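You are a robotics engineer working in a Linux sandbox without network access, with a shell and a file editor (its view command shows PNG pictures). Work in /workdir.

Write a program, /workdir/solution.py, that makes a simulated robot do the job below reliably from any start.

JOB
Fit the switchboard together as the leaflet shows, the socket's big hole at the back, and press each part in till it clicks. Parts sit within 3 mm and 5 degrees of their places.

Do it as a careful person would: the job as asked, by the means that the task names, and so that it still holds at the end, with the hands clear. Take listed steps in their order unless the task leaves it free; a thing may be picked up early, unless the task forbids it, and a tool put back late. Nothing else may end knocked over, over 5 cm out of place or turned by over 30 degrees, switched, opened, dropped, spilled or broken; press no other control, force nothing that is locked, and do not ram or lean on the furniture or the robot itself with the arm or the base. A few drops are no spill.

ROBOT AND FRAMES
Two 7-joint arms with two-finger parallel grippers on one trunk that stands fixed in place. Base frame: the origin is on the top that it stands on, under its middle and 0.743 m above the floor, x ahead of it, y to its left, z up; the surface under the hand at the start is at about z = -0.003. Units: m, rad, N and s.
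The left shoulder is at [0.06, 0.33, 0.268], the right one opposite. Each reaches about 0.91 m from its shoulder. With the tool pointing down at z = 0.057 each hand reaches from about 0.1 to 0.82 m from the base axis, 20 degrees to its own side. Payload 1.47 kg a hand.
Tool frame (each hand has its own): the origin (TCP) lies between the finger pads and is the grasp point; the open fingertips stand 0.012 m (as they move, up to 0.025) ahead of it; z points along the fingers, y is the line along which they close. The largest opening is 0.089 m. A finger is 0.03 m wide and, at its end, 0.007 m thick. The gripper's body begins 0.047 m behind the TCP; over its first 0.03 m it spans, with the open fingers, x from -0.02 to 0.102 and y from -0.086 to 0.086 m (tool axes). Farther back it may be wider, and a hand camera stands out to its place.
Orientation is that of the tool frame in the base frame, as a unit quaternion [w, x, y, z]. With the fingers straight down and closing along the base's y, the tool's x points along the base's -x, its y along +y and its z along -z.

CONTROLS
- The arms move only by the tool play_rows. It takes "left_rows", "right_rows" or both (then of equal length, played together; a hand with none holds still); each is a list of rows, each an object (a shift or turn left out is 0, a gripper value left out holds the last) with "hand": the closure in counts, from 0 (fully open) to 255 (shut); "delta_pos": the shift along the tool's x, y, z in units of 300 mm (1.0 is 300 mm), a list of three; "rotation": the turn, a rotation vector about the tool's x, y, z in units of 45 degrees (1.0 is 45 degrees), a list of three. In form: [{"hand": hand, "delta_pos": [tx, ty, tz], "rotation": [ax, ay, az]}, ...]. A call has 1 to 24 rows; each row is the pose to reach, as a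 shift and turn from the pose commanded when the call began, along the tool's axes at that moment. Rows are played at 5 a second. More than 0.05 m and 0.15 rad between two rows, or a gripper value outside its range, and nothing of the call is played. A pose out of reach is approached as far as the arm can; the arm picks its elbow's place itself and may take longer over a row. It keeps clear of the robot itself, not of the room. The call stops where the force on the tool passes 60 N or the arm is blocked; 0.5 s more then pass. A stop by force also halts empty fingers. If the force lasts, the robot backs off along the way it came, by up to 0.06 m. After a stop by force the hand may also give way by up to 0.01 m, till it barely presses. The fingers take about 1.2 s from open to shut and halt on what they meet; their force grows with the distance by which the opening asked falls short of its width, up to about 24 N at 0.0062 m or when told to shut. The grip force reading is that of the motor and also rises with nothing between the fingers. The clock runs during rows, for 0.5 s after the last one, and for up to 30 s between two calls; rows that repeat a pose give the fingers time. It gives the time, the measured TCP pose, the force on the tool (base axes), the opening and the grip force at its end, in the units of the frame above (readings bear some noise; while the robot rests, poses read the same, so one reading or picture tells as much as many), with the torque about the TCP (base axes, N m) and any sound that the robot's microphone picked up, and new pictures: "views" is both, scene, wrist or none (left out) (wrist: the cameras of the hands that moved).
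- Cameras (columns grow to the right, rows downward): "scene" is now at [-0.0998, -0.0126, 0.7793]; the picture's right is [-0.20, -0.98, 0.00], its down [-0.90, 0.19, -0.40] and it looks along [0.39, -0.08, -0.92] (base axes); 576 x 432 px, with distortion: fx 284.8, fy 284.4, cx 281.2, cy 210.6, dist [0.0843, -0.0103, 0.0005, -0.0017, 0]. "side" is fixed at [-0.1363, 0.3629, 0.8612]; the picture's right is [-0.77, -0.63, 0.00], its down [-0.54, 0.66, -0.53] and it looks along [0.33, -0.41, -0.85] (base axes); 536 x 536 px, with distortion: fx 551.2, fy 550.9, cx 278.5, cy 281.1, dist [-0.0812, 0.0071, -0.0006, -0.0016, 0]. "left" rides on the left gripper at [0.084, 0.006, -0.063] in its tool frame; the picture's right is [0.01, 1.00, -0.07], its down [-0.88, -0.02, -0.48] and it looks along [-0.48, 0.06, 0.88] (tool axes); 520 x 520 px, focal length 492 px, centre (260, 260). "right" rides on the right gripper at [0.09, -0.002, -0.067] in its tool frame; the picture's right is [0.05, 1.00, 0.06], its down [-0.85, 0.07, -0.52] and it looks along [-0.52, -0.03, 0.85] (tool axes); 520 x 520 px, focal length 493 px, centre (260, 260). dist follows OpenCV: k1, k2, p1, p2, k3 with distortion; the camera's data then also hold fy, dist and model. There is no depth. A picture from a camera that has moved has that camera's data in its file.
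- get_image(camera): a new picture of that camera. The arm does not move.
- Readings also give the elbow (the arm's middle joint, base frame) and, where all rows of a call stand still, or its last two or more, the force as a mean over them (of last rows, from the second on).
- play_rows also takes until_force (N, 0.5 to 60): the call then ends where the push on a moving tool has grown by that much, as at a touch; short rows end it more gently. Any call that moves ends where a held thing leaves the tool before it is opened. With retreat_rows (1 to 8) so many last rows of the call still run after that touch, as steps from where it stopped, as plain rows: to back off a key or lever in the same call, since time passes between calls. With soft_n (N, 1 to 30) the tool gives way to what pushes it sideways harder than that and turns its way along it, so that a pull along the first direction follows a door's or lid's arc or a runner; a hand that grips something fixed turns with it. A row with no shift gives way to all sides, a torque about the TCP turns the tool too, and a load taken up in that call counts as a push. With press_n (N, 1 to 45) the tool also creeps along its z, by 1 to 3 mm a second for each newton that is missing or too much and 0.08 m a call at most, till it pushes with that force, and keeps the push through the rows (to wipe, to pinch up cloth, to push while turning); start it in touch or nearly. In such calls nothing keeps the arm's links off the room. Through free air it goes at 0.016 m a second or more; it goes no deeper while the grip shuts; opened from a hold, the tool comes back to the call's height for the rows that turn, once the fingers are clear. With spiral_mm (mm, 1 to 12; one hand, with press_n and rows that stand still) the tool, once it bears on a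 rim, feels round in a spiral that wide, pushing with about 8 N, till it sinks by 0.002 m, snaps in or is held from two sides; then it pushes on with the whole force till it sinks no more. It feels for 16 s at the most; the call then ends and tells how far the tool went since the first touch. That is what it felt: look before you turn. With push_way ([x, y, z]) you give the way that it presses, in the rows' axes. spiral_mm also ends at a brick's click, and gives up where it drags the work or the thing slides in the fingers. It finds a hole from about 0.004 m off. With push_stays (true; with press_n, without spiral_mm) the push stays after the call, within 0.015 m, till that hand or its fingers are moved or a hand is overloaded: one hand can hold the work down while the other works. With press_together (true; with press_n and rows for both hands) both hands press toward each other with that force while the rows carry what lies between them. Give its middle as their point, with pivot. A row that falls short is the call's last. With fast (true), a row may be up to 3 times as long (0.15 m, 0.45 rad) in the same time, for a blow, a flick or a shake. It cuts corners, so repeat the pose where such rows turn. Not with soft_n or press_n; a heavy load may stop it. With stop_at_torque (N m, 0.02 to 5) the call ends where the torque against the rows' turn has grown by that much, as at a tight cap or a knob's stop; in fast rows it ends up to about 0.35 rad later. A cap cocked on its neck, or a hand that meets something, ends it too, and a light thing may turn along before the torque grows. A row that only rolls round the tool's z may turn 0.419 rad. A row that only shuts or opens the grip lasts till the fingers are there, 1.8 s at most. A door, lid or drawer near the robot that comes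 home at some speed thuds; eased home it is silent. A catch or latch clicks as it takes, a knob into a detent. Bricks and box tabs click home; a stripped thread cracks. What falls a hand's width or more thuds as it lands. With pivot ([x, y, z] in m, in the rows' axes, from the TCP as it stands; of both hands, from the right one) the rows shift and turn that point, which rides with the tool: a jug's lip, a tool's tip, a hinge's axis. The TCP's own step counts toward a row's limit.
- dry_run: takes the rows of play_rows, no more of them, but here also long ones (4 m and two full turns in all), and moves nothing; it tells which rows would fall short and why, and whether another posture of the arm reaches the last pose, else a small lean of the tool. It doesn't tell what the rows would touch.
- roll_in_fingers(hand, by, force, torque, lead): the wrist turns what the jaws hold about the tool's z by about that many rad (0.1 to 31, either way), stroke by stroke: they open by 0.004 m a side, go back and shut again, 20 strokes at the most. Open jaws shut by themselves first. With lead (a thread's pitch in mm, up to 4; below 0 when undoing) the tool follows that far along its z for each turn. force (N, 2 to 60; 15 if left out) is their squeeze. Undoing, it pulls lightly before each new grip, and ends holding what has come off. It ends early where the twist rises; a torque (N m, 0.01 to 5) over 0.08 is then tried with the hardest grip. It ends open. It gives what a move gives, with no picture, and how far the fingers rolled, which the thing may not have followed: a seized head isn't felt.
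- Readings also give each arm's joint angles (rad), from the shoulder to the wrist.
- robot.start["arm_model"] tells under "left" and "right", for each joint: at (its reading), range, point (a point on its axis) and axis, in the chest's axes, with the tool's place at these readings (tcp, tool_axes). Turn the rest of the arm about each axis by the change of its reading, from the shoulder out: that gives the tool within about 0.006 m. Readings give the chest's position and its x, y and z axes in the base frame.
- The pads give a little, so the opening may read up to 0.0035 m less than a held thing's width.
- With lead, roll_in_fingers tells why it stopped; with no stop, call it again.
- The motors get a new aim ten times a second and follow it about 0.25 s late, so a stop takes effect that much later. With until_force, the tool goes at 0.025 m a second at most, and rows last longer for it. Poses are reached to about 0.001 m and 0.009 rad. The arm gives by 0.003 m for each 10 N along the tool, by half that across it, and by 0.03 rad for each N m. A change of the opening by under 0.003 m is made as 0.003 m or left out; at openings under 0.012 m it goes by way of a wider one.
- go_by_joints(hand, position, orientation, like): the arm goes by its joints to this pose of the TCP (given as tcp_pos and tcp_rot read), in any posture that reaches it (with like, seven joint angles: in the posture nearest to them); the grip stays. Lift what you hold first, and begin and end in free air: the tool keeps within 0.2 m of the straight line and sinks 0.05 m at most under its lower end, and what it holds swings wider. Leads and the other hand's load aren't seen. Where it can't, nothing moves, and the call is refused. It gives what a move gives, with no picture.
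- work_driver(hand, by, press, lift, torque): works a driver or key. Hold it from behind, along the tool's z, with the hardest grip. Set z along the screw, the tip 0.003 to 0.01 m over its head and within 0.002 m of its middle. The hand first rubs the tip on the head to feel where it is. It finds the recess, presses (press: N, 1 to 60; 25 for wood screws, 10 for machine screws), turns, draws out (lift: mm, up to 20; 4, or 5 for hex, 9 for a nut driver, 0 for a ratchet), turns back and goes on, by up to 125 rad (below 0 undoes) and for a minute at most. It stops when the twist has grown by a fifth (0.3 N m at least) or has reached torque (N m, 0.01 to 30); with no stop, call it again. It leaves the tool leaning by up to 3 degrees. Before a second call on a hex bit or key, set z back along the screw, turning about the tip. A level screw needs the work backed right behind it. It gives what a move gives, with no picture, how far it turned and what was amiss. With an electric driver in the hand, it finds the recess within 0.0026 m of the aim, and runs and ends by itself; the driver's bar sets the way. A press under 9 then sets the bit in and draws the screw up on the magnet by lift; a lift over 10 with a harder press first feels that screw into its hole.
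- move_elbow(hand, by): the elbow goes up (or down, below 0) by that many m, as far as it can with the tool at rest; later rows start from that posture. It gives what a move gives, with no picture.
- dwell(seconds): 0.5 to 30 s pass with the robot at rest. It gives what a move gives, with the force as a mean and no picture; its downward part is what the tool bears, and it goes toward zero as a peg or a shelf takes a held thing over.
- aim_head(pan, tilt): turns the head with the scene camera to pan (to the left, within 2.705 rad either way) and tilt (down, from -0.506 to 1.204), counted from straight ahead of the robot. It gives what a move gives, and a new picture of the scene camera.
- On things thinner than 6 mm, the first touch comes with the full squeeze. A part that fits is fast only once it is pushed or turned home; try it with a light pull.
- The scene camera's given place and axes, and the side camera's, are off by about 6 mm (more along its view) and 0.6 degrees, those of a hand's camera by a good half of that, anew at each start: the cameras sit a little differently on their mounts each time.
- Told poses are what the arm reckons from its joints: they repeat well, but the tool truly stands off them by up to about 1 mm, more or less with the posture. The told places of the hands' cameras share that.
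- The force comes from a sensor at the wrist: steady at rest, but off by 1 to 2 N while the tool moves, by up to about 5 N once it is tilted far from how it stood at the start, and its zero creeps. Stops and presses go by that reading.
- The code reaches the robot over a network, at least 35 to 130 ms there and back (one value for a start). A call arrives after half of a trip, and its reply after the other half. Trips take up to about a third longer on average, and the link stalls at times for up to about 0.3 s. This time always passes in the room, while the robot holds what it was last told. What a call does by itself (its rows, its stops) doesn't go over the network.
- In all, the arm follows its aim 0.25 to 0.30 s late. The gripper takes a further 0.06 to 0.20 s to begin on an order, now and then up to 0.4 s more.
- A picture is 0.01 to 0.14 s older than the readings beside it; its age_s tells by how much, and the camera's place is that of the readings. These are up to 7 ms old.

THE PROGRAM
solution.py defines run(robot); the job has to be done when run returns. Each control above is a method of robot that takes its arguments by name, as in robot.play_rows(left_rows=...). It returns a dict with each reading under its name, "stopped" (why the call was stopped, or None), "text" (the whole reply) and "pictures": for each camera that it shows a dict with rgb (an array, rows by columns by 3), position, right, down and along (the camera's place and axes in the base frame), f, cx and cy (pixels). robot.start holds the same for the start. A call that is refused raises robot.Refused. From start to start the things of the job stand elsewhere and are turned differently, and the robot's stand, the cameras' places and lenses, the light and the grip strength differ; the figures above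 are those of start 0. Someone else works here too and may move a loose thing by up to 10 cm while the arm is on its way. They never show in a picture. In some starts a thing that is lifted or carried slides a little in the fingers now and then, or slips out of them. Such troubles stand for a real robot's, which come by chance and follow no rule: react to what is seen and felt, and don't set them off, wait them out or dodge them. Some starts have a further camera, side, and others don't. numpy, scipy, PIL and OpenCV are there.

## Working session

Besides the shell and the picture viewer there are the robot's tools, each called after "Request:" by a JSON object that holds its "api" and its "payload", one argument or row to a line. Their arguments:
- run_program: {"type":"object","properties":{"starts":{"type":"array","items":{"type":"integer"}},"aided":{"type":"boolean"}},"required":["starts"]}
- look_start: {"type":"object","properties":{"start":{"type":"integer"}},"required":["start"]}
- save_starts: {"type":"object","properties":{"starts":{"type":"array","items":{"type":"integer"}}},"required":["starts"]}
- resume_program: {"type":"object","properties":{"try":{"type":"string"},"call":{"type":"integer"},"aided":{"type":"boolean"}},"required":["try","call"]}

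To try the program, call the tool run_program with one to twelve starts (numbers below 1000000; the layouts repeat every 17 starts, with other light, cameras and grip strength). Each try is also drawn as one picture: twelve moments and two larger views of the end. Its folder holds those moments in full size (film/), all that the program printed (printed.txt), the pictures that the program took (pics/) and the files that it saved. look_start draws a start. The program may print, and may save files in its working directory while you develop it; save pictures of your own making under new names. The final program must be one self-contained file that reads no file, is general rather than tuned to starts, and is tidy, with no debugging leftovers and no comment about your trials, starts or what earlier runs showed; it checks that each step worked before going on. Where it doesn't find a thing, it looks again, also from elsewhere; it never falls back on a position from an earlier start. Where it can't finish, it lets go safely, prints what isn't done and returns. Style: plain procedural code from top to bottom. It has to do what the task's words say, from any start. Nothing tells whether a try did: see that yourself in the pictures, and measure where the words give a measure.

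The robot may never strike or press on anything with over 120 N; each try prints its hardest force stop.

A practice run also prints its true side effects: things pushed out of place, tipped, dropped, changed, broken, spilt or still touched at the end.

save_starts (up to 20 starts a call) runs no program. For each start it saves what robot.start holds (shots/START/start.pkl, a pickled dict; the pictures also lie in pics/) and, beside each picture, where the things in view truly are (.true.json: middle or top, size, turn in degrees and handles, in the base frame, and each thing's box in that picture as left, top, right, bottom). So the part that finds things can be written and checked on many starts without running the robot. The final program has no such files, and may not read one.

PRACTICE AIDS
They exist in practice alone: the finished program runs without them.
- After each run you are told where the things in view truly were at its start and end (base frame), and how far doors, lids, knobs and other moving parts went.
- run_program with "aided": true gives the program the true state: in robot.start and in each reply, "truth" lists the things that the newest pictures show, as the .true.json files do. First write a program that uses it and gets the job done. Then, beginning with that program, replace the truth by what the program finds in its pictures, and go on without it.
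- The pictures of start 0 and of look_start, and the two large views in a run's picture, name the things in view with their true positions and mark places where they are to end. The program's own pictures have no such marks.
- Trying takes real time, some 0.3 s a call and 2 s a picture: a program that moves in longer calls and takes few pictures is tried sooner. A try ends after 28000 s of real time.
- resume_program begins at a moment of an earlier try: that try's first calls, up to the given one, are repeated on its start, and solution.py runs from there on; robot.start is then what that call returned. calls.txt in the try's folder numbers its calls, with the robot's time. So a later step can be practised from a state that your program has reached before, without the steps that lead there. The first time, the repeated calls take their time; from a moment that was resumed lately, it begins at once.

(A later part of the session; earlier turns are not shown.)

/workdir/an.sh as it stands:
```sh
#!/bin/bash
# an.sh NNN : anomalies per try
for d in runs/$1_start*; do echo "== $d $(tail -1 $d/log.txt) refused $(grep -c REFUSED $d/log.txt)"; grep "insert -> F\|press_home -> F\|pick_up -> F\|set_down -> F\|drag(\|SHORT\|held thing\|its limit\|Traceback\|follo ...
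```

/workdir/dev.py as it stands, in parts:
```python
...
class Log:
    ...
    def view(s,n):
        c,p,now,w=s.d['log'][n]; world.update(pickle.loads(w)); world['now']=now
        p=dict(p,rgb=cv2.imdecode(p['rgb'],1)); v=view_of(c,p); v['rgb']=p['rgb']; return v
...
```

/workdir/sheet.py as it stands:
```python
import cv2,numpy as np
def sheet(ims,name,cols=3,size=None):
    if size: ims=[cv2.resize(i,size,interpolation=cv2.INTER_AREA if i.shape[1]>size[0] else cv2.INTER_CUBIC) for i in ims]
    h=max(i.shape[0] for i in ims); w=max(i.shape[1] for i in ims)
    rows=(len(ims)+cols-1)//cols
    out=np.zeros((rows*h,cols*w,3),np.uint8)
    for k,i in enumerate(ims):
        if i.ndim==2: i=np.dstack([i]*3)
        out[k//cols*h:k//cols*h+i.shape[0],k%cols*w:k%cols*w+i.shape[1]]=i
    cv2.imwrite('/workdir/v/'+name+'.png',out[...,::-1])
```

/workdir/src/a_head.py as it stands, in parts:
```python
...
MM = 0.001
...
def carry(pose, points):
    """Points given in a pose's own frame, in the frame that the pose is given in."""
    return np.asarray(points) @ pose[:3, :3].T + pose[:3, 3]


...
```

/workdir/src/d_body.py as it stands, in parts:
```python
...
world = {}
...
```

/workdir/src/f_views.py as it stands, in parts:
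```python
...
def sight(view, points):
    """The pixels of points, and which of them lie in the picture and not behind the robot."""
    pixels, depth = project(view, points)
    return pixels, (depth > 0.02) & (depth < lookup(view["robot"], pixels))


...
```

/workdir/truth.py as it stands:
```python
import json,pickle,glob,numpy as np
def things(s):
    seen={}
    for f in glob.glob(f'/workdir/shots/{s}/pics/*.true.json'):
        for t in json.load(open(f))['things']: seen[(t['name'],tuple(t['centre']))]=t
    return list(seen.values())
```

Request:
{"api": "run_program", "payload": {
  "starts": [52,53,62,64,65,66,67,68,69,70,71,72]
}}

```text
start 52: the program ran to its end; ended at 917 s after 481 calls; force stops 0; side effects: none; picture: runs/031_start52/film.png
truly, at the start (base frame, m): switchboard back middle [0.305, -0.21, 0.011], turned -73.0 degrees; socket module middle [0.19, -0.418, 0.01], turned -153.0 degrees; switch module middle [0.371, -0.057, 0.006], turned 77.0 degrees; switch module middle [0.433, -0.401, 0.006], turned 68.0 degrees; pilot light module middle [0.429, 0.047, 0.006], turned 171.0 degrees; dimmer module middle [0.262, 0.019, 0.006], turned -91.0 degrees; cover plate middle [0.414, -0.265, -0.001], turned -94.0 degrees; dimmer knob middle [0.262, -0.379, 0.002], turned -112.0 degrees; switchboard leaflet middle [0.591, -0.105, 0.128], turned -94.0 degrees; black ledger middle [0.32, -0.701, 0.021], turned -134.0 degrees; green ledger middle [0.396, 0.323, 0.021], turned -56.0 degrees
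truly, at the end (base frame, m): switchboard back middle [0.3, -0.215, 0.011], turned -75.0 degrees; socket module middle [0.287, -0.169, 0.022], turned -74.0 degrees; switch module middle [0.296, -0.203, 0.023], turned -75.0 degrees; switch module middle [0.303, -0.226, 0.023], turned -75.0 degrees; pilot light module middle [0.309, -0.249, 0.023], turned -75.0 degrees; dimmer module middle [0.315, -0.272, 0.026], turned -74.0 degrees; cover plate middle [0.3, -0.215, 0.032], turned -75.0 degrees; dimmer knob middle [0.315, -0.272, 0.045], turned 117.0 degrees
The switchboard is fitted together.

start 53: the program ran to its end; ended at 726 s after 374 calls; force stops 0; side effects: none; picture: runs/031_start53/film.png
truly, at the start (base frame, m): switchboard back middle [0.247, -0.265, 0.01], turned 104.0 degrees; socket module middle [0.231, 0.006, 0.009], turned 26.0 degrees; switch module middle [0.215, -0.068, 0.005], turned 47.0 degrees; switch module middle [0.44, -0.38, 0.005], turned 50.0 degrees; pilot light module middle [0.26, 0.133, 0.005], turned -129.0 degrees; dimmer module middle [0.407, 0.056, 0.005], turned 76.0 degrees; cover plate middle [0.339, -0.095, -0.001], turned -103.0 degrees; dimmer knob middle [0.448, -0.219, 0.001], turned 136.0 degrees; switchboard leaflet middle [0.563, 0.003, 0.125], turned -90.0 degrees; black ledger middle [0.449, -0.565, 0.064], turned -39.0 degrees
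truly, at the end (base frame, m): switchboard back middle [0.246, -0.265, 0.01], turned 104.0 degrees; socket module middle [0.257, -0.311, 0.021], turned 104.0 degrees; switch module middle [0.249, -0.276, 0.022], turned 103.0 degrees; switch module middle [0.244, -0.254, 0.022], turned 103.0 degrees; pilot light module middle [0.239, -0.231, 0.022], turned -77.0 degrees; dimmer module middle [0.233, -0.208, 0.025], turned 104.0 degrees; cover plate middle [0.246, -0.265, 0.03], turned 104.0 degrees; dimmer knob middle [0.233, -0.208, 0.043], turned -160.0 degrees
The switchboard is fitted together.

start 62: the program ran to its end; ended at 858 s after 439 calls; force stops 0; side effects: none; picture: runs/031_start62/film.png
truly, at the start (base frame, m): switchboard back middle [0.233, -0.19, 0.014], turned -75.0 degrees; socket module middle [0.216, -0.361, 0.013], turned 124.0 degrees; switch module middle [0.376, 0.202, 0.009], turned -158.0 degrees; switch module middle [0.351, -0.181, 0.009], turned -12.0 degrees; pilot light module middle [0.227, 0.016, 0.009], turned 142.0 degrees; dimmer module middle [0.442, 0.176, 0.009], turned 61.0 degrees; cover plate middle [0.377, -0.004, 0.002], turned 88.0 degrees; dimmer knob middle [0.275, -0.325, 0.005], turned 134.0 degrees; switchboard leaflet middle [0.549, -0.196, 0.133], turned -101.0 degrees; green ledger middle [0.435, 0.421, 0.021], turned -41.0 degrees
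truly, at the end (base frame, m): switchboard back middle [0.234, -0.192, 0.014], turned -74.0 degrees; socket module middle [0.22, -0.145, 0.025], turned -74.0 degrees; switch module middle [0.23, -0.18, 0.027], turned -73.0 degrees; switch module middle [0.236, -0.203, 0.026], turned -74.0 degrees; pilot light module middle [0.244, -0.227, 0.026], turned -74.0 degrees; dimmer module middle [0.25, -0.25, 0.03], turned -74.0 degrees; cover plate middle [0.234, -0.192, 0.035], turned -74.0 degrees; dimmer knob middle [0.25, -0.25, 0.049], turned -64.0 degrees
The switchboard is fitted together.

start 64: the program ran to its end; ended at 915 s after 473 calls; force stops 0; side effects: none; picture: runs/031_start64/film.png
truly, at the start (base frame, m): switchboard back middle [0.337, 0.533, 0.013], turned 58.0 degrees; socket module middle [0.475, 0.481, 0.012], turned 126.0 degrees; switch module middle [0.207, 0.283, 0.008], turned -32.0 degrees; switch module middle [0.495, 0.616, 0.008], turned 76.0 degrees; pilot light module middle [0.473, 0.385, 0.008], turned 153.0 degrees; dimmer module middle [0.375, 0.405, 0.009], turned 111.0 degrees; cover plate middle [0.26, 0.574, 0.002], turned 50.0 degrees; dimmer knob middle [0.507, 0.775, 0.005], turned 126.0 degrees; switchboard leaflet middle [0.136, 0.682, 0.128], turned 55.0 degrees
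truly, at the end (base frame, m): switchboard back middle [0.335, 0.532, 0.013], turned 57.0 degrees; socket module middle [0.311, 0.495, 0.023], turned 57.0 degrees; switch module middle [0.34, 0.541, 0.024], turned 57.0 degrees; switch module middle [0.329, 0.523, 0.024], turned 57.0 degrees; pilot light module middle [0.352, 0.559, 0.024], turned -123.0 degrees; dimmer module middle [0.364, 0.578, 0.027], turned 57.0 degrees; cover plate middle [0.335, 0.532, 0.032], turned -122.0 degrees; dimmer knob middle [0.364, 0.578, 0.044], turned 152.0 degrees
The switchboard is fitted together.

start 65: the program ran to its end; ended at 660 s after 352 calls; force stops 0; side effects: none; picture: runs/031_start65/film.png
truly, at the start (base frame, m): switchboard back middle [0.162, -0.071, 0.012], turned -79.0 degrees; socket module middle [0.273, -0.283, 0.011], turned -115.0 degrees; switch module middle [0.308, -0.1, 0.007], turned 140.0 degrees; switch module middle [0.281, -0.166, 0.007], turned -78.0 degrees; pilot light module middle [0.187, 0.086, 0.007], turned -9.0 degrees; dimmer module middle [0.237, 0.286, 0.008], turned 134.0 degrees; cover plate middle [0.326, 0.04, 0.001], turned -90.0 degrees; dimmer knob middle [0.174, -0.202, 0.004], turned -95.0 degrees; switchboard leaflet middle [0.508, 0.023, 0.137], turned -90.0 degrees; black ledger middle [0.379, -0.473, 0.075], turned 61.0 degrees
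truly, at the end (base frame, m): switchboard back middle [0.16, -0.073, 0.012], turned -78.0 degrees; socket module middle [0.151, -0.031, 0.022], turned -79.0 degrees; switch module middle [0.163, -0.084, 0.023], turned -79.0 degrees; switch module middle [0.158, -0.063, 0.023], turned -79.0 degrees; pilot light module middle [0.166, -0.106, 0.023], turned -78.0 degrees; dimmer module middle [0.171, -0.127, 0.026], turned -78.0 degrees; cover plate middle [0.16, -0.073, 0.031], turned -79.0 degrees; dimmer knob middle [0.171, -0.127, 0.043], turned 79.0 degrees
The switchboard is fitted together.

start 66: the program ran to its end; ended at 599 s after 313 calls; force stops 0; side effects: none; picture: runs/031_start66/film.png
truly, at the start (base frame, m): switchboard back middle [0.294, -0.071, 0.011], turned -24.0 degrees; socket module middle [0.276, -0.216, 0.01], turned 111.0 degrees; switch module middle [0.253, 0.112, 0.006], turned 5.0 degrees; switch module middle [0.459, -0.276, 0.006], turned -174.0 degrees; pilot light module middle [0.344, 0.062, 0.006], turned -102.0 degrees; dimmer module middle [0.468, 0.103, 0.006], turned 38.0 degrees; cover plate middle [0.468, -0.089, 0.0], turned -113.0 degrees; dimmer knob middle [0.364, -0.321, 0.002], turned 19.0 degrees; switchboard leaflet middle [0.65, -0.084, 0.127], turned -84.0 degrees; green ledger middle [0.432, 0.409, 0.02], turned -79.0 degrees; black ledger middle [0.467, -0.596, 0.102], turned -32.0 degrees
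truly, at the end (base frame, m): switchboard back middle [0.293, -0.068, 0.011], turned -25.0 degrees; socket module middle [0.252, -0.049, 0.021], turned -25.0 degrees; switch module middle [0.283, -0.064, 0.022], turned -25.0 degrees; switch module middle [0.303, -0.074, 0.022], turned -25.0 degrees; pilot light module middle [0.324, -0.083, 0.022], turned 155.0 degrees; dimmer module middle [0.344, -0.093, 0.025], turned -25.0 degrees; cover plate middle [0.293, -0.068, 0.031], turned -25.0 degrees; dimmer knob middle [0.344, -0.093, 0.043], turned -19.0 degrees
The switchboard is fitted together.

start 67: the program ran to its end; ended at 726 s after 370 calls; force stops 0; side effects: none; picture: runs/031_start67/film.png
truly, at the start (base frame, m): switchboard back middle [0.19, 0.095, 0.006], turned -93.0 degrees; socket module middle [0.069, 0.079, 0.005], turned 114.0 degrees; switch module middle [0.082, -0.076, 0.001], turned -135.0 degrees; switch module middle [0.157, -0.149, 0.001], turned 111.0 degrees; pilot light module middle [0.242, 0.325, 0.001], turned 152.0 degrees; dimmer module middle [0.166, 0.253, 0.002], turned 178.0 degrees; cover plate middle [0.281, 0.045, -0.005], turned -87.0 degrees; dimmer knob middle [0.344, -0.104, -0.002], turned -151.0 degrees; switchboard leaflet middle [0.525, 0.091, 0.114], turned -88.0 degrees; green ledger middle [0.369, 0.595, 0.015], turned -128.0 degrees
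truly, at the end (base frame, m): switchboard back middle [0.19, 0.094, 0.006], turned -93.0 degrees; socket module middle [0.192, 0.14, 0.017], turned -93.0 degrees; switch module middle [0.189, 0.083, 0.018], turned -93.0 degrees; switch module middle [0.19, 0.106, 0.018], turned -93.0 degrees; pilot light module middle [0.188, 0.06, 0.018], turned -93.0 degrees; dimmer module middle [0.186, 0.038, 0.021], turned -92.0 degrees; cover plate middle [0.19, 0.094, 0.026], turned -93.0 degrees; dimmer knob middle [0.186, 0.038, 0.039], turned 24.0 degrees
The switchboard is fitted together.

start 68: the program ran to its end; ended at 699 s after 372 calls; force stops 0; side effects: none; picture: runs/031_start68/film.png
truly, at the start (base frame, m): switchboard back middle [0.183, -0.093, 0.014], turned 93.0 degrees; socket module middle [0.046, -0.096, 0.013], turned -156.0 degrees; switch module middle [0.039, 0.151, 0.009], turned 133.0 degrees; switch module middle [0.254, -0.33, 0.009], turned 23.0 degrees; pilot light module middle [0.204, 0.101, 0.008], turned -133.0 degrees; dimmer module middle [0.248, 0.171, 0.009], turned -90.0 degrees; cover plate middle [0.287, -0.093, 0.002], turned -92.0 degrees; dimmer knob middle [0.338, -0.273, 0.005], turned -95.0 degrees; switchboard leaflet middle [0.509, -0.1, 0.132], turned -92.0 degrees; green ledger middle [0.355, 0.418, 0.021], turned -50.0 degrees
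truly, at the end (base frame, m): switchboard back middle [0.181, -0.093, 0.014], turned 94.0 degrees; socket module middle [0.184, -0.142, 0.026], turned 94.0 degrees; switch module middle [0.179, -0.08, 0.027], turned 94.0 degrees; switch module middle [0.181, -0.105, 0.027], turned 94.0 degrees; pilot light module middle [0.178, -0.056, 0.026], turned 94.0 degrees; dimmer module middle [0.176, -0.031, 0.03], turned 94.0 degrees; cover plate middle [0.181, -0.093, 0.036], turned 94.0 degrees; dimmer knob middle [0.176, -0.031, 0.049], turned -82.0 degrees
The switchboard is fitted together.

start 69: the program ran to its end; ended at 612 s after 318 calls; force stops 0; side effects: none; picture: runs/031_start69/film.png
truly, at the start (base frame, m): switchboard back middle [0.305, -0.21, 0.011], turned -73.0 degrees; socket module middle [0.19, -0.418, 0.01], turned -153.0 degrees; switch module middle [0.371, -0.057, 0.006], turned 77.0 degrees; switch module middle [0.433, -0.401, 0.006], turned 68.0 degrees; pilot light module middle [0.429, 0.047, 0.006], turned 171.0 degrees; dimmer module middle [0.262, 0.019, 0.006], turned -91.0 degrees; cover plate middle [0.414, -0.265, -0.001], turned -94.0 degrees; dimmer knob middle [0.262, -0.379, 0.002], turned -112.0 degrees; switchboard leaflet middle [0.591, -0.105, 0.128], turned -94.0 degrees; black ledger middle [0.32, -0.701, 0.021], turned -134.0 degrees; green ledger middle [0.396, 0.323, 0.021], turned -56.0 degrees
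truly, at the end (base frame, m): switchboard back middle [0.305, -0.21, 0.011], turned -73.0 degrees; socket module middle [0.291, -0.164, 0.022], turned -72.0 degrees; switch module middle [0.301, -0.199, 0.023], turned -73.0 degrees; switch module middle [0.308, -0.221, 0.023], turned -73.0 degrees; pilot light module middle [0.316, -0.244, 0.023], turned -72.0 degrees; dimmer module middle [0.322, -0.267, 0.026], turned -73.0 degrees; cover plate middle [0.305, -0.21, 0.032], turned -73.0 degrees; dimmer knob middle [0.322, -0.267, 0.045], turned 145.0 degrees
The switchboard is fitted together.

start 70: the program ran to its end; ended at 619 s after 323 calls; force stops 0; side effects: none; picture: runs/031_start70/film.png
truly, at the start (base frame, m): switchboard back middle [0.247, -0.265, 0.01], turned 104.0 degrees; socket module middle [0.231, 0.006, 0.009], turned 26.0 degrees; switch module middle [0.215, -0.068, 0.005], turned 47.0 degrees; switch module middle [0.44, -0.38, 0.005], turned 50.0 degrees; pilot light module middle [0.26, 0.133, 0.005], turned -129.0 degrees; dimmer module middle [0.407, 0.056, 0.005], turned 76.0 degrees; cover plate middle [0.339, -0.095, -0.001], turned -103.0 degrees; dimmer knob middle [0.448, -0.219, 0.001], turned 136.0 degrees; switchboard leaflet middle [0.563, 0.003, 0.125], turned -90.0 degrees; black ledger middle [0.449, -0.565, 0.064], turned -39.0 degrees
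truly, at the end (base frame, m): switchboard back middle [0.246, -0.263, 0.01], turned 104.0 degrees; socket module middle [0.257, -0.309, 0.021], turned 104.0 degrees; switch module middle [0.243, -0.252, 0.022], turned 104.0 degrees; switch module middle [0.249, -0.275, 0.022], turned 104.0 degrees; pilot light module middle [0.237, -0.229, 0.022], turned 104.0 degrees; dimmer module middle [0.232, -0.207, 0.025], turned 104.0 degrees; cover plate middle [0.246, -0.263, 0.03], turned 104.0 degrees; dimmer knob middle [0.232, -0.207, 0.043], turned 7.0 degrees
The switchboard is fitted together.

start 71: the program ran to its end; ended at 718 s after 353 calls; force stops 0; side effects: none; picture: runs/031_start71/film.png
truly, at the start (base frame, m): switchboard back middle [0.132, 0.152, 0.012], turned -90.0 degrees; socket module middle [0.24, -0.023, 0.011], turned -172.0 degrees; switch module middle [0.126, -0.097, 0.006], turned -107.0 degrees; switch module middle [0.248, -0.291, 0.006], turned -120.0 degrees; pilot light module middle [0.214, 0.139, 0.006], turned -147.0 degrees; dimmer module middle [0.203, -0.161, 0.007], turned 2.0 degrees; cover plate middle [0.355, -0.03, 0.0], turned -85.0 degrees; dimmer knob middle [0.05, -0.227, 0.003], turned -94.0 degrees; switchboard leaflet middle [0.514, -0.034, 0.139], turned -91.0 degrees; green ledger middle [0.355, 0.417, 0.021], turned -96.0 degrees
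truly, at the end (base frame, m): switchboard back middle [0.13, 0.153, 0.012], turned -91.0 degrees; socket module middle [0.131, 0.2, 0.023], turned -91.0 degrees; switch module middle [0.13, 0.165, 0.024], turned -90.0 degrees; switch module middle [0.13, 0.141, 0.024], turned -90.0 degrees; pilot light module middle [0.13, 0.117, 0.024], turned -90.0 degrees; dimmer module middle [0.13, 0.094, 0.027], turned -91.0 degrees; cover plate middle [0.13, 0.153, 0.032], turned -91.0 degrees; dimmer knob middle [0.13, 0.094, 0.045], turned -13.0 degrees
The switchboard is fitted together.

start 72: the program ran to its end; ended at 698 s after 362 calls; force stops 0; side effects: none; picture: runs/031_start72/film.png
truly, at the start (base frame, m): switchboard back middle [0.355, -0.196, 0.01], turned -94.0 degrees; socket module middle [0.263, -0.394, 0.009], turned 9.0 degrees; switch module middle [0.244, -0.257, 0.004], turned 119.0 degrees; switch module middle [0.176, -0.193, 0.004], turned 52.0 degrees; pilot light module middle [0.174, -0.008, 0.004], turned -42.0 degrees; dimmer module middle [0.339, -0.022, 0.005], turned 97.0 degrees; cover plate middle [0.506, -0.111, -0.002], turned 93.0 degrees; dimmer knob middle [0.262, -0.298, 0.001], turned -29.0 degrees; black ledger middle [0.449, -0.767, 0.017], turned -103.0 degrees; switchboard leaflet middle [0.666, -0.31, 0.121], turned -93.0 degrees; green ledger middle [0.438, 0.319, 0.017], turned -78.0 degrees
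truly, at the end (base frame, m): switchboard back middle [0.354, -0.196, 0.01], turned -94.0 degrees; socket module middle [0.357, -0.147, 0.021], turned -94.0 degrees; switch module middle [0.354, -0.183, 0.022], turned -94.0 degrees; switch module middle [0.353, -0.208, 0.022], turned -94.0 degrees; pilot light module middle [0.351, -0.232, 0.022], turned -94.0 degrees; dimmer module middle [0.349, -0.257, 0.025], turned -94.0 degrees; cover plate middle [0.354, -0.196, 0.031], turned 86.0 degrees; dimmer knob middle [0.349, -0.257, 0.045], turned -170.0 degrees
The switchboard is fitted together.
```

```bash
cd /workdir && cp -r src src_bak4 && ./an.sh 031 50 12; grep -h "calibrate" runs/031_start*/log.txt | cut -c1-70 | grep -- "+-\|-+\| -- "; python -c "
import cv2; print(cv2.imread('runs/031_start72/film.png').shape)"; ls runs/031_start72/film
```

```text
== runs/031_start52 [481 916] real 1155 cpu 222 refused 7
[137 275] insert F;[222 423] ! go_by_joints {} stopped (right hand): ;[223 428] insert F;[284 560] insert F;[347 677] insert F;[404 783] !  {}  2 (right hand): the held thing le;[405 785] pick_up F;[439 842] !  {}  5 (right hand): the held thing le;[439 842] bear 35 [ 0.5 -3.3 -0.1] F [ 1. -2. 2.] ;
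== runs/031_start53 [374 726] real 895 cpu 106 refused 2
[107 237] !  {}  18 (left hand): the held thing le;[107 237] bear 0 [1. 2.2 0.6] F [-1. 1. 2.] gap 15;[180 372] insert F;[329 644] pick_up F;
== runs/031_start62 [439 858] real 1015 cpu 135 refused 3
[319 627] ! go_by_joints {} stopped (right hand): ;[320 629] insert F;[396 780] !  {}  3 (right hand): the held thing le;
== runs/031_start64 [473 915] real 1141 cpu 191 refused 1
[88 250] insert F;[232 502] !  {}  3 (left hand): the held thing lef;[252 532] insert F;[346 700] ! go_by_joints {} stopped (left hand): t;[347 703] insert F;[366 734] ! go_by_joints {} stopped (left hand): t;[367 737] insert F;[430 842] !  {}  5 (left hand): the held thing lef;[430 842] bear 0 [-0.7 0.4 0.7] F [-3. 1. 7.] gap ;
== runs/031_start65 [352 660] real 812 cpu 103 refused 10
[284 535] ! go_by_joints {} stopped (left hand): t;[285 535] work_at F;[285 535] pick_up F;
== runs/031_start66 [313 599] real 789 cpu 104 refused 1
[175 351] insert F;
== runs/031_start67 [370 726] real 943 cpu 113 refused 4
[78 183] !  {}  1 (right hand): the held thing lef;[78 183] bear 0 [ 2. -0.9 0. ] F [ 2. -1. 2.] gap ;[94 210] pick_up F;[154 322] !  {}  3 (right hand): the held thing le;[154 322] bear 43 [ 1.8 -0.3 0.3] F [ 2. -1. 4.] g;[218 445] !  {}  3 (right hand): the held thing le;[259 516] !  {}  3 (right hand): the held thing le;
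== runs/031_start68 [372 699] real 914 cpu 115 refused 1
[81 192] !  {}  10 (left hand): the held thing lef;[81 192] bear 0 [1.4 0.2 0.8] F [1. 1. 2.] gap 16.;[145 306] !  {}  3 (right hand): the held thing le;[182 370] !  {}  3 (right hand): the held thing le;[219 437] !  {}  3 (right hand): the held thing le;[259 501] insert F;[260 504] ! go_by_joints {} stopped (right hand): ;[260 504] set_down F;
== runs/031_start69 [318 612] real 808 cpu 104 refused 1
[86 192] pick_up F;[242 473] !  {}  3 (right hand): the held thing le;[274 523] !  {}  2 (right hand): the held thing le;[274 523] bear 26 [ 0.2 -2.6 1.5] F [ 0. -0. 5.] g;
== runs/031_start70 [323 619] real 808 cpu 102 refused 2
[86 190] pick_up F;[283 546] !  {}  7 (left hand): the held thing lef;[283 546] bear -0 [1. 0.4 1.2] F [ 1. -0. 3.] gap ;
== runs/031_start71 [353 718] real 947 cpu 152 refused 0
[108 279] !  {}  9 (right hand): the held thing le;[108 279] bear -0 [ 1. -0.7 1.1] F [-1. 0. 0.] gap;[271 575] !  {}  9 (left hand): the held thing lef;[271 575] bear 0 [-2.7 -0.5 -0.3] F [ 0. -1. 1.] g;[309 642] !  {}  4 (right hand): the held thing le;[309 642] bear 43 [ 1.5 -1. 0.1] F [ 4. -1. 7.] ga;[310 643] !  {}  5 (right hand): the held thing le;[310 643] bear 0 [-2.6 0.1 1.5] F [-0. 0. -1.] gap;
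== runs/031_start72 [362 698] real 885 cpu 102 refused 1
[110 240] !  {}  2 (right hand): the held thing le;[110 240] bear 0 [ 1.5 -5. 0.5] F [0. 0. 2.] gap 1;[172 354] !  {}  3 (right hand): the held thing le;[316 612] !  {}  6 (right hand): the held thing le;[316 612] bear 43 [ 0.8 -2.2 -0.3] F [ 1. -2. 7.] ;
[40 130]   calibrate 8 ++---+++ table 0.0035 scale 0.9211 [-3.2 -0.   
[67 195]     calibrate 15 ++++++++---++++ table -0.0018 scale 0.9217 [
[52 151]   calibrate 9 +---+++-+ table -0.0126 scale 1.0047 [ 2.2 -2.2
[78 212]     calibrate 16 +++++++--++++-++ table -0.0049 scale 1.0035 
(1000, 1280, 3)
00_0s.png
01_20s.png
02_68s.png
03_91s.png
04_128s.png
05_159s.png
06_228s.png
07_286s.png
08_355s.png
09_440s.png
10_606s.png
11_698s.png
```

View /workdir/runs/031_start72/film.png

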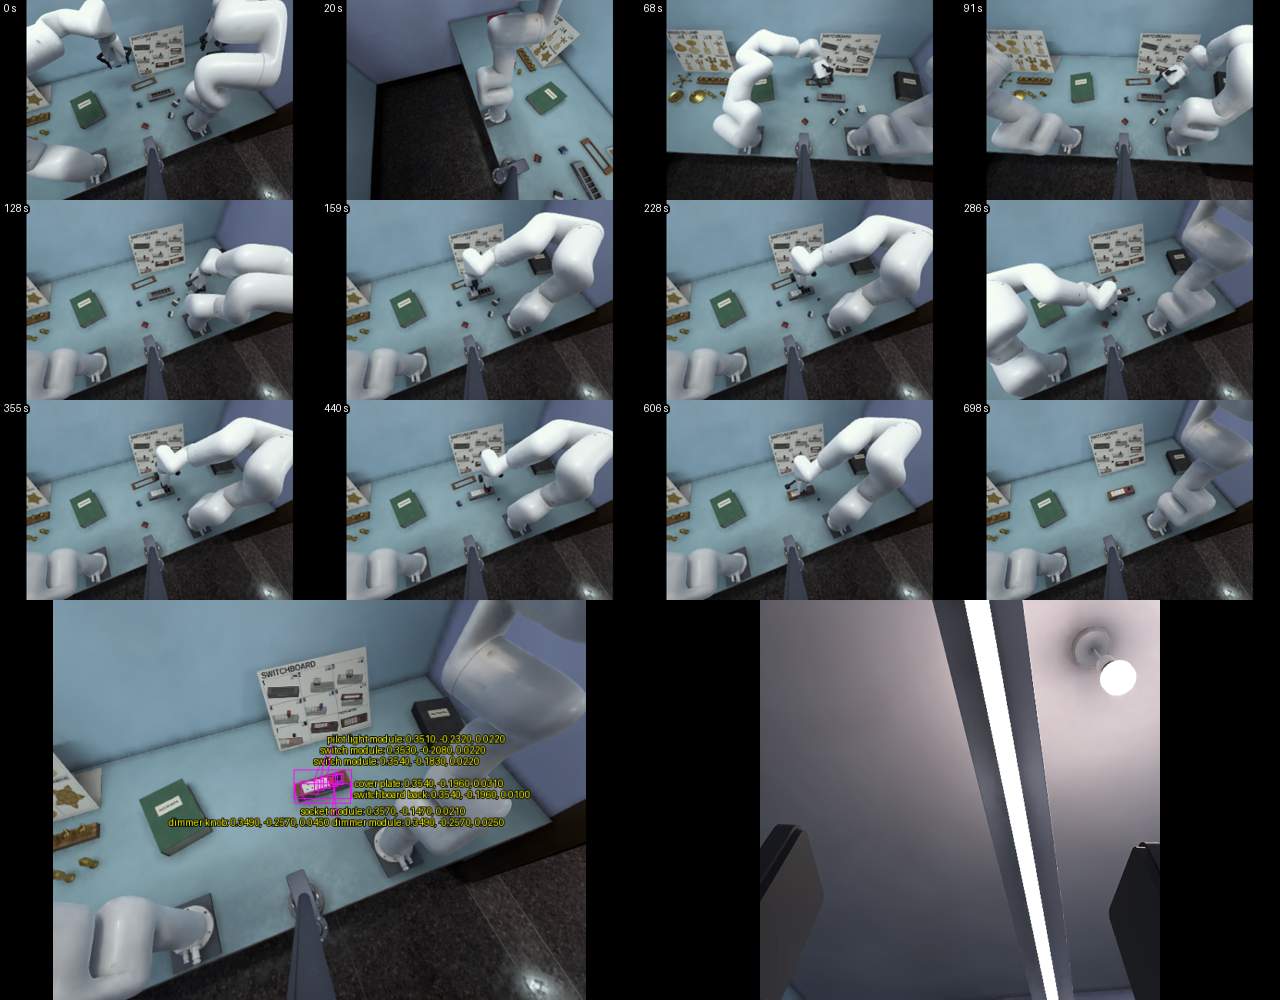

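```bash
cd /workdir && cat > t41.py <<'E'
from dev import *
import re
ims=[]
for d in sorted(glob.glob('runs/030_start*'))+sorted(glob.glob('runs/031_start*'))[3:11]:
    l=Log(d.split('/')[1]); n=len(l.d['log']); l.view(n-1); leaf=world['leaflet']
    if not leaf: print(d,'none'); continue
    u,w=np.meshgrid(np.linspace(-1.05,1.05,380),np.linspace(0.62,-0.03,200))
    P=carry(leaf['pose'],np.dstack([u*210,-96.3+w*141.3,w*265.4])*MM*leaf['scale'])
    best=(0,None)
    for k in range(min(n,16)):
        v=l.view(k); px,seen=sight(v,P); area=cv2.contourArea(np.float32([px[0,0],px[0,-1],px[-1,-1],px[-1,0]]))
        sc=seen.mean()**5*min(area,60000)
        if sc>best[0]: best=(sc,cv2.remap(np.uint8((v['shades']*170).clip(0,255)),np.float32(px),None,cv2.INTER_CUBIC))
    I=best[1]; cv2.putText(I,d[-2:],(2,14),0,.5,(255,255,0),2); ims.append(I)
sheet(ims,'a',4)
E
OMP_NUM_THREADS=1 python t41.py
```

```text
(no output)
```

View /workdir/v/a.png

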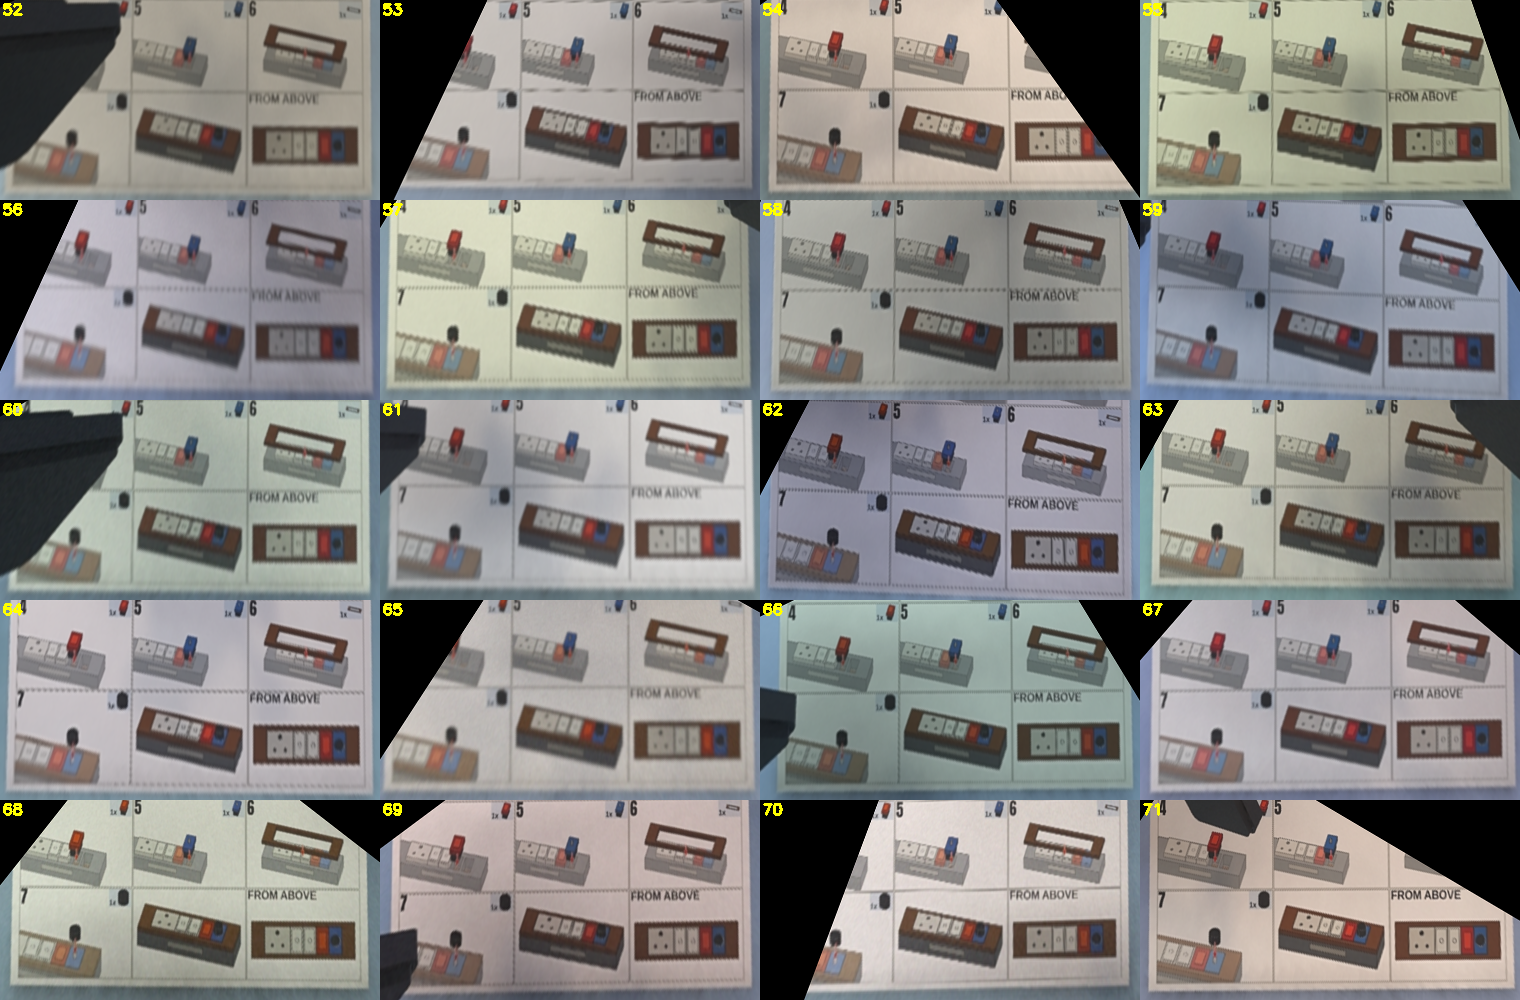

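```bash
cd /workdir && grep -H "go_by_joints {} stopped" runs/031_start*/log.txt runs/030_start*/log.txt | sed 's/  */ /g; s/runs.//; s/log.txt//' | cut -c1-200; grep -B12 -A6 "^\[284 535" runs/031_start65/log.txt | cut -c1-190; sed -n '282,286p' runs/031_start65/calls.txt | cut -c1-300
```

```text
031_start52/:[222 423] ! go_by_joints {} stopped (right hand): the held thing left the tool thud [0.3758, -0.1051, 0.1227] [-0.3, -0.3, 0.2] 0.0283 
031_start62/:[319 627] ! go_by_joints {} stopped (right hand): the held thing left the tool [0.2916, -0.1234, 0.1208] [0.2, -0.6, 0.4] 0.0465 
031_start64/:[346 700] ! go_by_joints {} stopped (left hand): the held thing left the tool; [0.2806, 0.5812, 0.0906] [1.1, -0.6, 1.0] 0.0396 
031_start64/:[366 734] ! go_by_joints {} stopped (left hand): the held thing left the tool; [0.2956, 0.5758, 0.1233] [0.0, -0.6, -0.1] 0.0396 
031_start65/:[284 535] ! go_by_joints {} stopped (left hand): the arm was blocked (arm near [0.1197, 0.1405, 0.9078] [0.5, 0.7, -0.2] 0.0571 
031_start68/:[260 504] ! go_by_joints {} stopped (right hand): the held thing left the tool [0.2552, 0.1143, 0.0875] [1.0, 1.2, 0.3] 0.0299 
030_start60/:[194 376] ! go_by_joints {} stopped (left hand): the held thing left the tool; [0.2753, -0.1359, 0.0725] [0.5, 0.4, -0.2] 0.0308 
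030_start63/:[37 92] ! go_by_joints {} stopped (left hand): the arm was blocked (arm near [0.0649, -0.0907, 0.9731] [-0.9, -4.2, -2.7] 0.0889 
030_start63/:[96 200] ! go_by_joints {} stopped (left hand): the arm was blocked (arm near [0.0718, 0.0152, 1.0732] [-1.6, 3.0, 0.2] 0.0601 
[272 517]   press_home -> True
[272 517] fit_part -> True
[272 517] fit_part(cover)
[272 517]   search({}, 0.3000, 5)
[276 524]     look([ 0.32   0.03  -0.003], 0.3000, [4]) -> view40
[276 524]     adopt cov:[0.326 0.04 ]/0.82/0
[276 524]   search -> True
[276 524]   next_move(cover, [ 0.1622 -0.0735  0.0274]) -> move(right n1 w52 lean 0/0 to [ 0.162 -0.074])
[276 524]   pick_up(cover, move(right n1 w52 lean 0/0 to [ 0.162 -0.074]))
[279 530]     REFUSED go_by_joints it found no way there; nothing moved
[281 532]     REFUSED go_by_joints it found no way there; nothing moved
[283 534]     REFUSED go_by_joints it found no way there; nothing moved
[284 535]     ! go_by_joints {} stopped (left hand): the arm was blocked (arm near  [0.1197, 0.1405, 0.9078] [0.5, 0.7, -0.2] 0.0571 
[285 535]     REFUSED go_by_joints it found no way there; nothing moved
[285 535]     travel(right, [ 0.879  0.205  0.069  2.288 -0.023  0.649 -0.6  ]) -> False
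[285 535]     work_at(right, [ 0.879  0.205  0.069  2.288 -0.023  0.649 -0.6  ], 0.0718) -> False
[285 535]   pick_up -> False
[285 535]   find_board()
[289 541]     look([ 0.162 -0.074 -0.002], 0.3000) -> view41
282 547.9 s get_image
283 549.9 s play_rows
284 555.0 s go_by_joints
285 556.0 s dwell
286 556.0 s get_image
```

```bash
cd /workdir && grep -rhoI "was blocked.\{0,140\}" runs --include=*.txt | cut -c1-170 | sort | uniq -c | sort -rn | head -20; grep -c "arm near" runs/0[23]*/log.txt | grep -v ":0"; cat src/b_kin.py; sed -n 1,176p src/d_body.py
```

```text
      1 was blocked (upper arm on something outside); the commanded pose is now the measured one [2.412, -1.841, -1.023, 3.009, -1.061, 1.916, -3.058]
      1 was blocked (upper arm on something outside); the commanded pose is now the measured one [2.388, -1.848, -1.019, 3.019, -1.058, 1.948, -3.053]
      1 was blocked (upper arm on something outside); the commanded pose is now the measured one [2.255, -1.864, -1.018, 3.044, -1.04, 1.969, -3.002]
      1 was blocked (arm near  [0.1558, 0.0967, 0.9655] [2.3, -3.0, 1.0] 0.06 
      1 was blocked (arm near  [0.1197, 0.1405, 0.9078] [0.5, 0.7, -0.2] 0.0571 
      1 was blocked (arm near  [0.1141, 0.221, 0.8064] [-0.4, -0.2, 0.7] 0.0887 
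      1 was blocked (arm near  [0.1141, 0.2206, 0.8068] [-0.2, -0.5, 0.8] 0.0887 
      1 was blocked (arm near  [0.0718, 0.0152, 1.0732] [-1.6, 3.0, 0.2] 0.0601 
      1 was blocked (arm near  [0.0649, -0.0907, 0.9731] [-0.9, -4.2, -2.7] 0.0889 
runs/022_start12/log.txt:1
runs/024_start46/log.txt:2
runs/030_start63/log.txt:2
runs/031_start65/log.txt:1
# ---------------------------------------------------------------- the arms' kinematics
# All is reckoned for the right arm; the left one is its mirror image at the same joint readings.

SHOULDER = np.array([0.06, -0.33, 0.2678])
JOINT_LOW = np.array([-3.054, -2.024, -3.054, -0.052, -3.054, -1.658, -3.054])
JOINT_HIGH = np.array([3.054, 2.059, 3.054, 3.159, 3.054, 3.106, 3.054])
LINKS = np.array([SHOULDER, [0, 0, 0], [0, 0, 0.293], [0.0525, 0, 0],
                  [-0.0775, 0, 0.3425], [0, 0, 0], [-0.076, 0, 0.097]])
TOOL = frame(0.1498 * Z, np.pi * Z)
MIRROR = {"right": np.eye(4), "left": np.diag([1.0, -1, 1, 1])}


def joint_turns(joint, angles):
    """Joints 0, 2, 4 and 6 turn about z, the others about y."""
    a, b = (2, 0) if joint % 2 else (0, 1)
    out = np.tile(np.eye(4), (len(angles), 1, 1))
    out[:, a, a] = out[:, b, b] = np.cos(angles)
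    out[:, b, a] = np.sin(angles)
    out[:, a, b] = -out[:, b, a]
    return out


def link_frames(postures):
    """The frames of the right arm's seven links; the last one is the tool frame."""
    frames, pose = [], np.eye(4)
    for joint, angles in enumerate(np.atleast_2d(postures).T):
        pose = pose @ frame(LINKS[joint]) @ joint_turns(joint, angles)
        frames.append(pose)
    frames[-1] = pose @ TOOL
    return frames


def tool_poses(hand, postures):
    return MIRROR[hand] @ link_frames(postures)[-1] @ MIRROR[hand]


def postures_for(hand, pose, spare=0.08):
    """The postures that reach a tool pose, sampled along the last joint."""
    q7 = np.tile(np.arange(-3.0, 3.01, 0.03), 2)
    flipped = np.arange(len(q7)) >= len(q7) // 2
    link = MIRROR[hand] @ pose @ MIRROR[hand] @ inverse(TOOL) @ joint_turns(6, -q7) @ frame(-LINKS[6])
    home = np.einsum("nji,nj->ni", link[:, :3, :3], SHOULDER - link[:, :3, 3])
    upper, fore = LINKS[2] + LINKS[3], LINKS[4]
    with np.errstate(invalid="ignore", divide="ignore"):
        bend = ((home ** 2).sum(1) - upper @ upper - fore @ fore) / (2 * np.sqrt(upper @ upper * (fore @ fore)))
        q4 = np.arccos(bend) + np.arctan2(upper[0], upper[2]) - np.arctan2(fore[0], fore[2])
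        across, _, along = (-upper @ joint_turns(3, q4)[:, :3, :3] - fore).T
        q5 = np.arcsin(-home[:, 1] / across)
    q5 = np.where(flipped, np.pi - q5, q5)
    q6 = np.arctan2(across * np.cos(q5), along) - np.arctan2(home[:, 0], home[:, 2])
    link, q4, q5, q6, q7 = (a[np.isfinite(q6)] for a in (link, q4, q5, q6, q7))
    for joint, angles in ((5, q6), (4, q5), (3, q4)):
        link = link @ joint_turns(joint, -angles) @ frame(-LINKS[joint])
    q1 = np.arctan2(link[:, 1, 2], link[:, 0, 2])
    q2 = np.arccos(np.clip(link[:, 2, 2], -1, 1))
    q3 = np.arctan2(link[:, 2, 1], -link[:, 2, 0])
    found = np.vstack([np.c_[q1, q2, q3, q4, q5, q6, q7], np.c_[q1 + np.pi, -q2, q3 + np.pi, q4, q5, q6, q7]])
    found = (found + np.pi) % (2 * np.pi) - np.pi
    return found[((found > JOINT_LOW + spare) & (found < JOINT_HIGH - spare)).all(1)]


# ---------------------------------------------------------------- what is known of the world

world = {}


def begin(robot):
    start = robot.start
    world.clear()
    world.update(robot=robot, now=dict(start), table=-0.004, scale=1.0, parts=[], walls=[], leaflet=None,
                 room=None, heights=np.full(ROOM_CELLS[:2], TALLEST), views=[], clicks=0, barred=[],
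                 random=np.random.default_rng(0), aim={}, mount={}, held=dict.fromkeys(HANDS),
                 fix={camera: np.eye(4) for camera in HANDS + ("scene",)})
    world["size doubt"] = 0.05
    for hand in HANDS:
        world["aim"][hand] = tool_pose(hand)
        world["mount"][hand] = inverse(tool_pose(hand)) @ told_pose(start["pictures"][hand])


def tool_pose(hand):
    now = world["now"]
    return frame(now[hand + "_tcp_pos"], Rotation.from_quat(np.roll(now[hand + "_tcp_rot"], -1)).as_rotvec())


def told_pose(picture):
    axes = np.c_[picture["right"], picture["down"], picture["along"]]
    return frame(picture["position"], Rotation.from_matrix(axes).as_rotvec())


def posture_now(hand):
    return np.array(world["now"][hand + "_joint angles"])


def gap_now(hand):
    return world["now"][hand + "_finger_gap"]


def push_now(hand):
    return world["now"][hand + "_ft_force"][2]


# ---------------------------------------------------------------- the robot's bulk
# Balls (x, y, z, radius), written in mm in the links' frames.

def beads(*stops, step=40.0):
    """Balls strung along a path."""
    stops = np.array(stops, float)
    runs = [np.linspace(a, b, int(np.linalg.norm(b[:3] - a[:3]) / step) + 1, endpoint=False)
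            for a, b in zip(stops, stops[1:])]
    return np.vstack(runs + [stops[-1:]]) * MM


FULL_GAP = 0.0888
FINGER_HALF_WIDTH = 0.015
LINK_BALLS = [
    beads((0, 0, -230, 50), (0, 0, -10, 52), (0, 30, 0, 52)),
    beads((0, 74, -10, 52), (0, 74, 120, 52), (0, 0, 110, 50), (0, 0, 190, 46)),
    beads((0, 0, -70, 45), (52, 18, 0, 50)),
    beads((0, -50, 0, 48), (-77, -48, 40, 48), (-77, -40, 90, 46), (-77, 0, 75, 48), (-77, 0, 170, 46)),
    beads((0, 0, -150, 44), (0, -48, -95, 40), (0, -48, -5, 42)),
    beads((0, 14, 0, 46), (-76, 8, 0, 48), (-76, 0, 40, 42), (-76, 0, 78, 42)),
]
GRIPPER_BALLS = np.vstack([beads((0, side * 16, -130, 36), (0, side * 24, -70, 30), step=25) for side in (-1, 1)]
                          + [beads((-37, 0, -100, 27)), beads((45, 0, -115, 12), (70, 0, -97, 12), step=20)])
MAST_BALLS = np.vstack([beads((0, 0, 15, 54), (0, 0, 60, 40)), beads((-7, 0, 115, 21), (-165, 0, 720, 21), step=25),
                        beads((-150, 0, 800, 100))])
COLUMN_BALLS = np.vstack([beads((60, side * 330, 38, 50), (60, side * 330, 258, 52)) for side in (-1, 1)])
STAND_BOXES = [(frame([-0.018, 0, 0.1]), np.array([0.094, 0.028, 0.012]))] + [
    (frame([0.05, side * 0.33, 0]), np.array([0.085, 0.07, 0.008])) for side in (-1, 1)]
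PARKED = np.array([1.8, -0.3, 0.0, 0.9, 0.0, -0.6, 0.0])
ROOM_CORNER, ROOM_CELL, ROOM_CELLS = np.array([-0.5, -1.15, 0.0]), 0.01, (145, 230, 45)
TALLEST = 0.29


def tip_reach(gap):
    """How far the fingertips stand ahead of the TCP."""
    return np.interp(gap, [0, 0.02, 0.04, 0.06, 0.075, FULL_GAP], [0.0243, 0.0252, 0.024, 0.021, 0.0172, 0.012])


def hand_balls(hand, gap):
    """The gripper with its camera and knuckles, and apart from them its fingers."""
    half, tip = gap / 2 / MM, tip_reach(gap) / MM
    knuckle = (np.interp(half, [0, 20, 44], [41, 61, 78]), np.interp(half, [0, 20, 44], [-38, -47, -66]))
    bulk = [GRIPPER_BALLS, np.r_[carry(world["mount"][hand], -0.013 * Z), 0.02]]
    fingers = []
    for side in (-1, 1):
        bulk.append(beads((0, side * 45, -80, 10), (0, side * knuckle[0], knuckle[1], 11),
                          (0, side * (half + 11), tip - 46, 13), step=14))
        for x in (-1, 0, 1):
            fingers += [beads((11.5 * x, side * (half + 3.5), tip - 3.5, 4), (9 * x, side * (half + 7), tip - 14, 7),
                              (9 * x, side * (half + 8), tip - 40, 8), step=12)]
    return np.vstack(bulk), np.vstack(fingers)


def placed(poses, balls):
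    """Balls carried along by each of the poses."""
    centres = balls[:, :3] @ poses[:, :3, :3].transpose(0, 2, 1) + poses[:, None, :3, 3]
    return np.concatenate([centres, np.broadcast_to(balls[:, 3:], centres.shape[:2] + (1,))], 2)


def arm_balls(hand, postures):
    return [placed(MIRROR[hand] @ poses, balls) for poses, balls in zip(link_frames(postures), LINK_BALLS)]


def ball_gaps(balls, others):
    a, b = balls[..., :3], others[..., :3]
    squares = (a ** 2).sum(-1)[..., None] + (b ** 2).sum(-1)[..., None, :] - 2 * a @ np.swapaxes(b, -1, -2)
    return (np.sqrt(np.abs(squares)) - balls[..., 3:] - others[..., None, :, 3]).min((1, 2))


def box_gaps(balls, boxes):
    gaps = np.ones(len(balls))
    for pose, half in boxes:
        outside = np.abs((balls[..., :3] - pose[:3, 3]) @ pose[:3, :3]) - half
        gaps = np.minimum(gaps, (np.linalg.norm(outside.clip(0, None), axis=2) - balls[..., 3]).min(1))
    return gaps


def room_gaps(balls):
    """The distance to the walls, the leaflet and whatever else stands about."""
    centres, leaflet = balls[..., :3], world["leaflet"]
    gaps = centres[..., 2] - TALLEST
    if world["room"] is not None:
        cells = np.moveaxis((centres - ROOM_CORNER) / ROOM_CELL, -1, 0)
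        gaps = np.maximum(gaps, ndimage.map_coordinates(world["room"], cells, order=1, mode="nearest"))
    for normal, offset in world["walls"]:
        gaps = np.minimum(gaps, offset - centres[..., :2] @ normal)
    if leaflet:
        tent = SHAPES["leaflet"]["solids"][0]
        beyond = carry(inverse(leaflet["pose"]), centres) @ tent["normals"].T - tent["offsets"] * leaflet["scale"]
        gaps = np.minimum(gaps, beyond.max(2) - 0.003)
    return (gaps - balls[..., 3]).min(1)


def size_of(part):
    return part.get("scale", world["scale"])


def part_box(part):
    corners = SHAPES[part["kind"]]["corners"] * size_of(part)
    return part["pose"] @ frame((corners.min(0) + corners.max(0)) / 2), np.ptp(corners, axis=0) / 2


def others_than(parts):
    """The other parts whose places are known and that no hand holds."""
    skipped = [id(part) for part in parts] + [id(held["part"]) for held in world["held"].values() if held]
    return [part for part in world["parts"] if part["pose"] is not None and id(part) not in skipped]


def part_boxes(apart_from=()):
    return [part_box(part) for part in others_than(apart_from)]


def hand_clearance(hand, poses, gap, touching=()):
    """The room to spare round the hand at these tool poses; the fingers may touch the parts named."""
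    bulk, fingers = (placed(poses, balls) for balls in hand_balls(hand, gap))
    from_bulk, from_fingers = (np.min([box_gaps(balls, part_boxes(touching) + STAND_BOXES), room_gaps(balls),
                                       ball_gaps(balls, MAST_BALLS)], axis=0) for balls in (bulk, fingers))
    over_table = (bulk[..., 2] - bulk[..., 3]).min(1) - world["table"]
    return np.min([over_table - 0.006, from_bulk - 0.004, 3 * from_fingers,
                   ball_gaps(bulk, COLUMN_BALLS) - 0.02, ball_gaps(fingers, COLUMN_BALLS) - 0.031], axis=0)


def arm_clearance(hand, postures, gap, other_posture):
    """The room to spare round the arm in these postures, and between the hand and the arms."""
    links = arm_balls(hand, postures)
    bulk = placed(tool_poses(hand, postures), hand_balls(hand, gap)[0])
    moving, outer = np.concatenate(links[1:], 1), np.concatenate(links[4:] + [bulk], 1)
    other = np.concatenate(arm_balls(OTHER[hand], other_posture), 1)[0]
    return np.min([(moving[..., 2] - moving[..., 3]).min(1) - world["table"] - 0.05,
                   room_gaps(np.concatenate(links[2:], 1)) - 0.015, box_gaps(moving, STAND_BOXES[:1]) - 0.01,
                   ball_gaps(moving, MAST_BALLS) - 0.01,
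                   ball_gaps(np.concatenate([moving, bulk], 1), other) - 0.015,
                   ball_gaps(outer, np.concatenate(links[:2], 1)) - 0.015,
                   ball_gaps(bulk, np.concatenate(links[2:5], 1)) - 0.01], axis=0)
```

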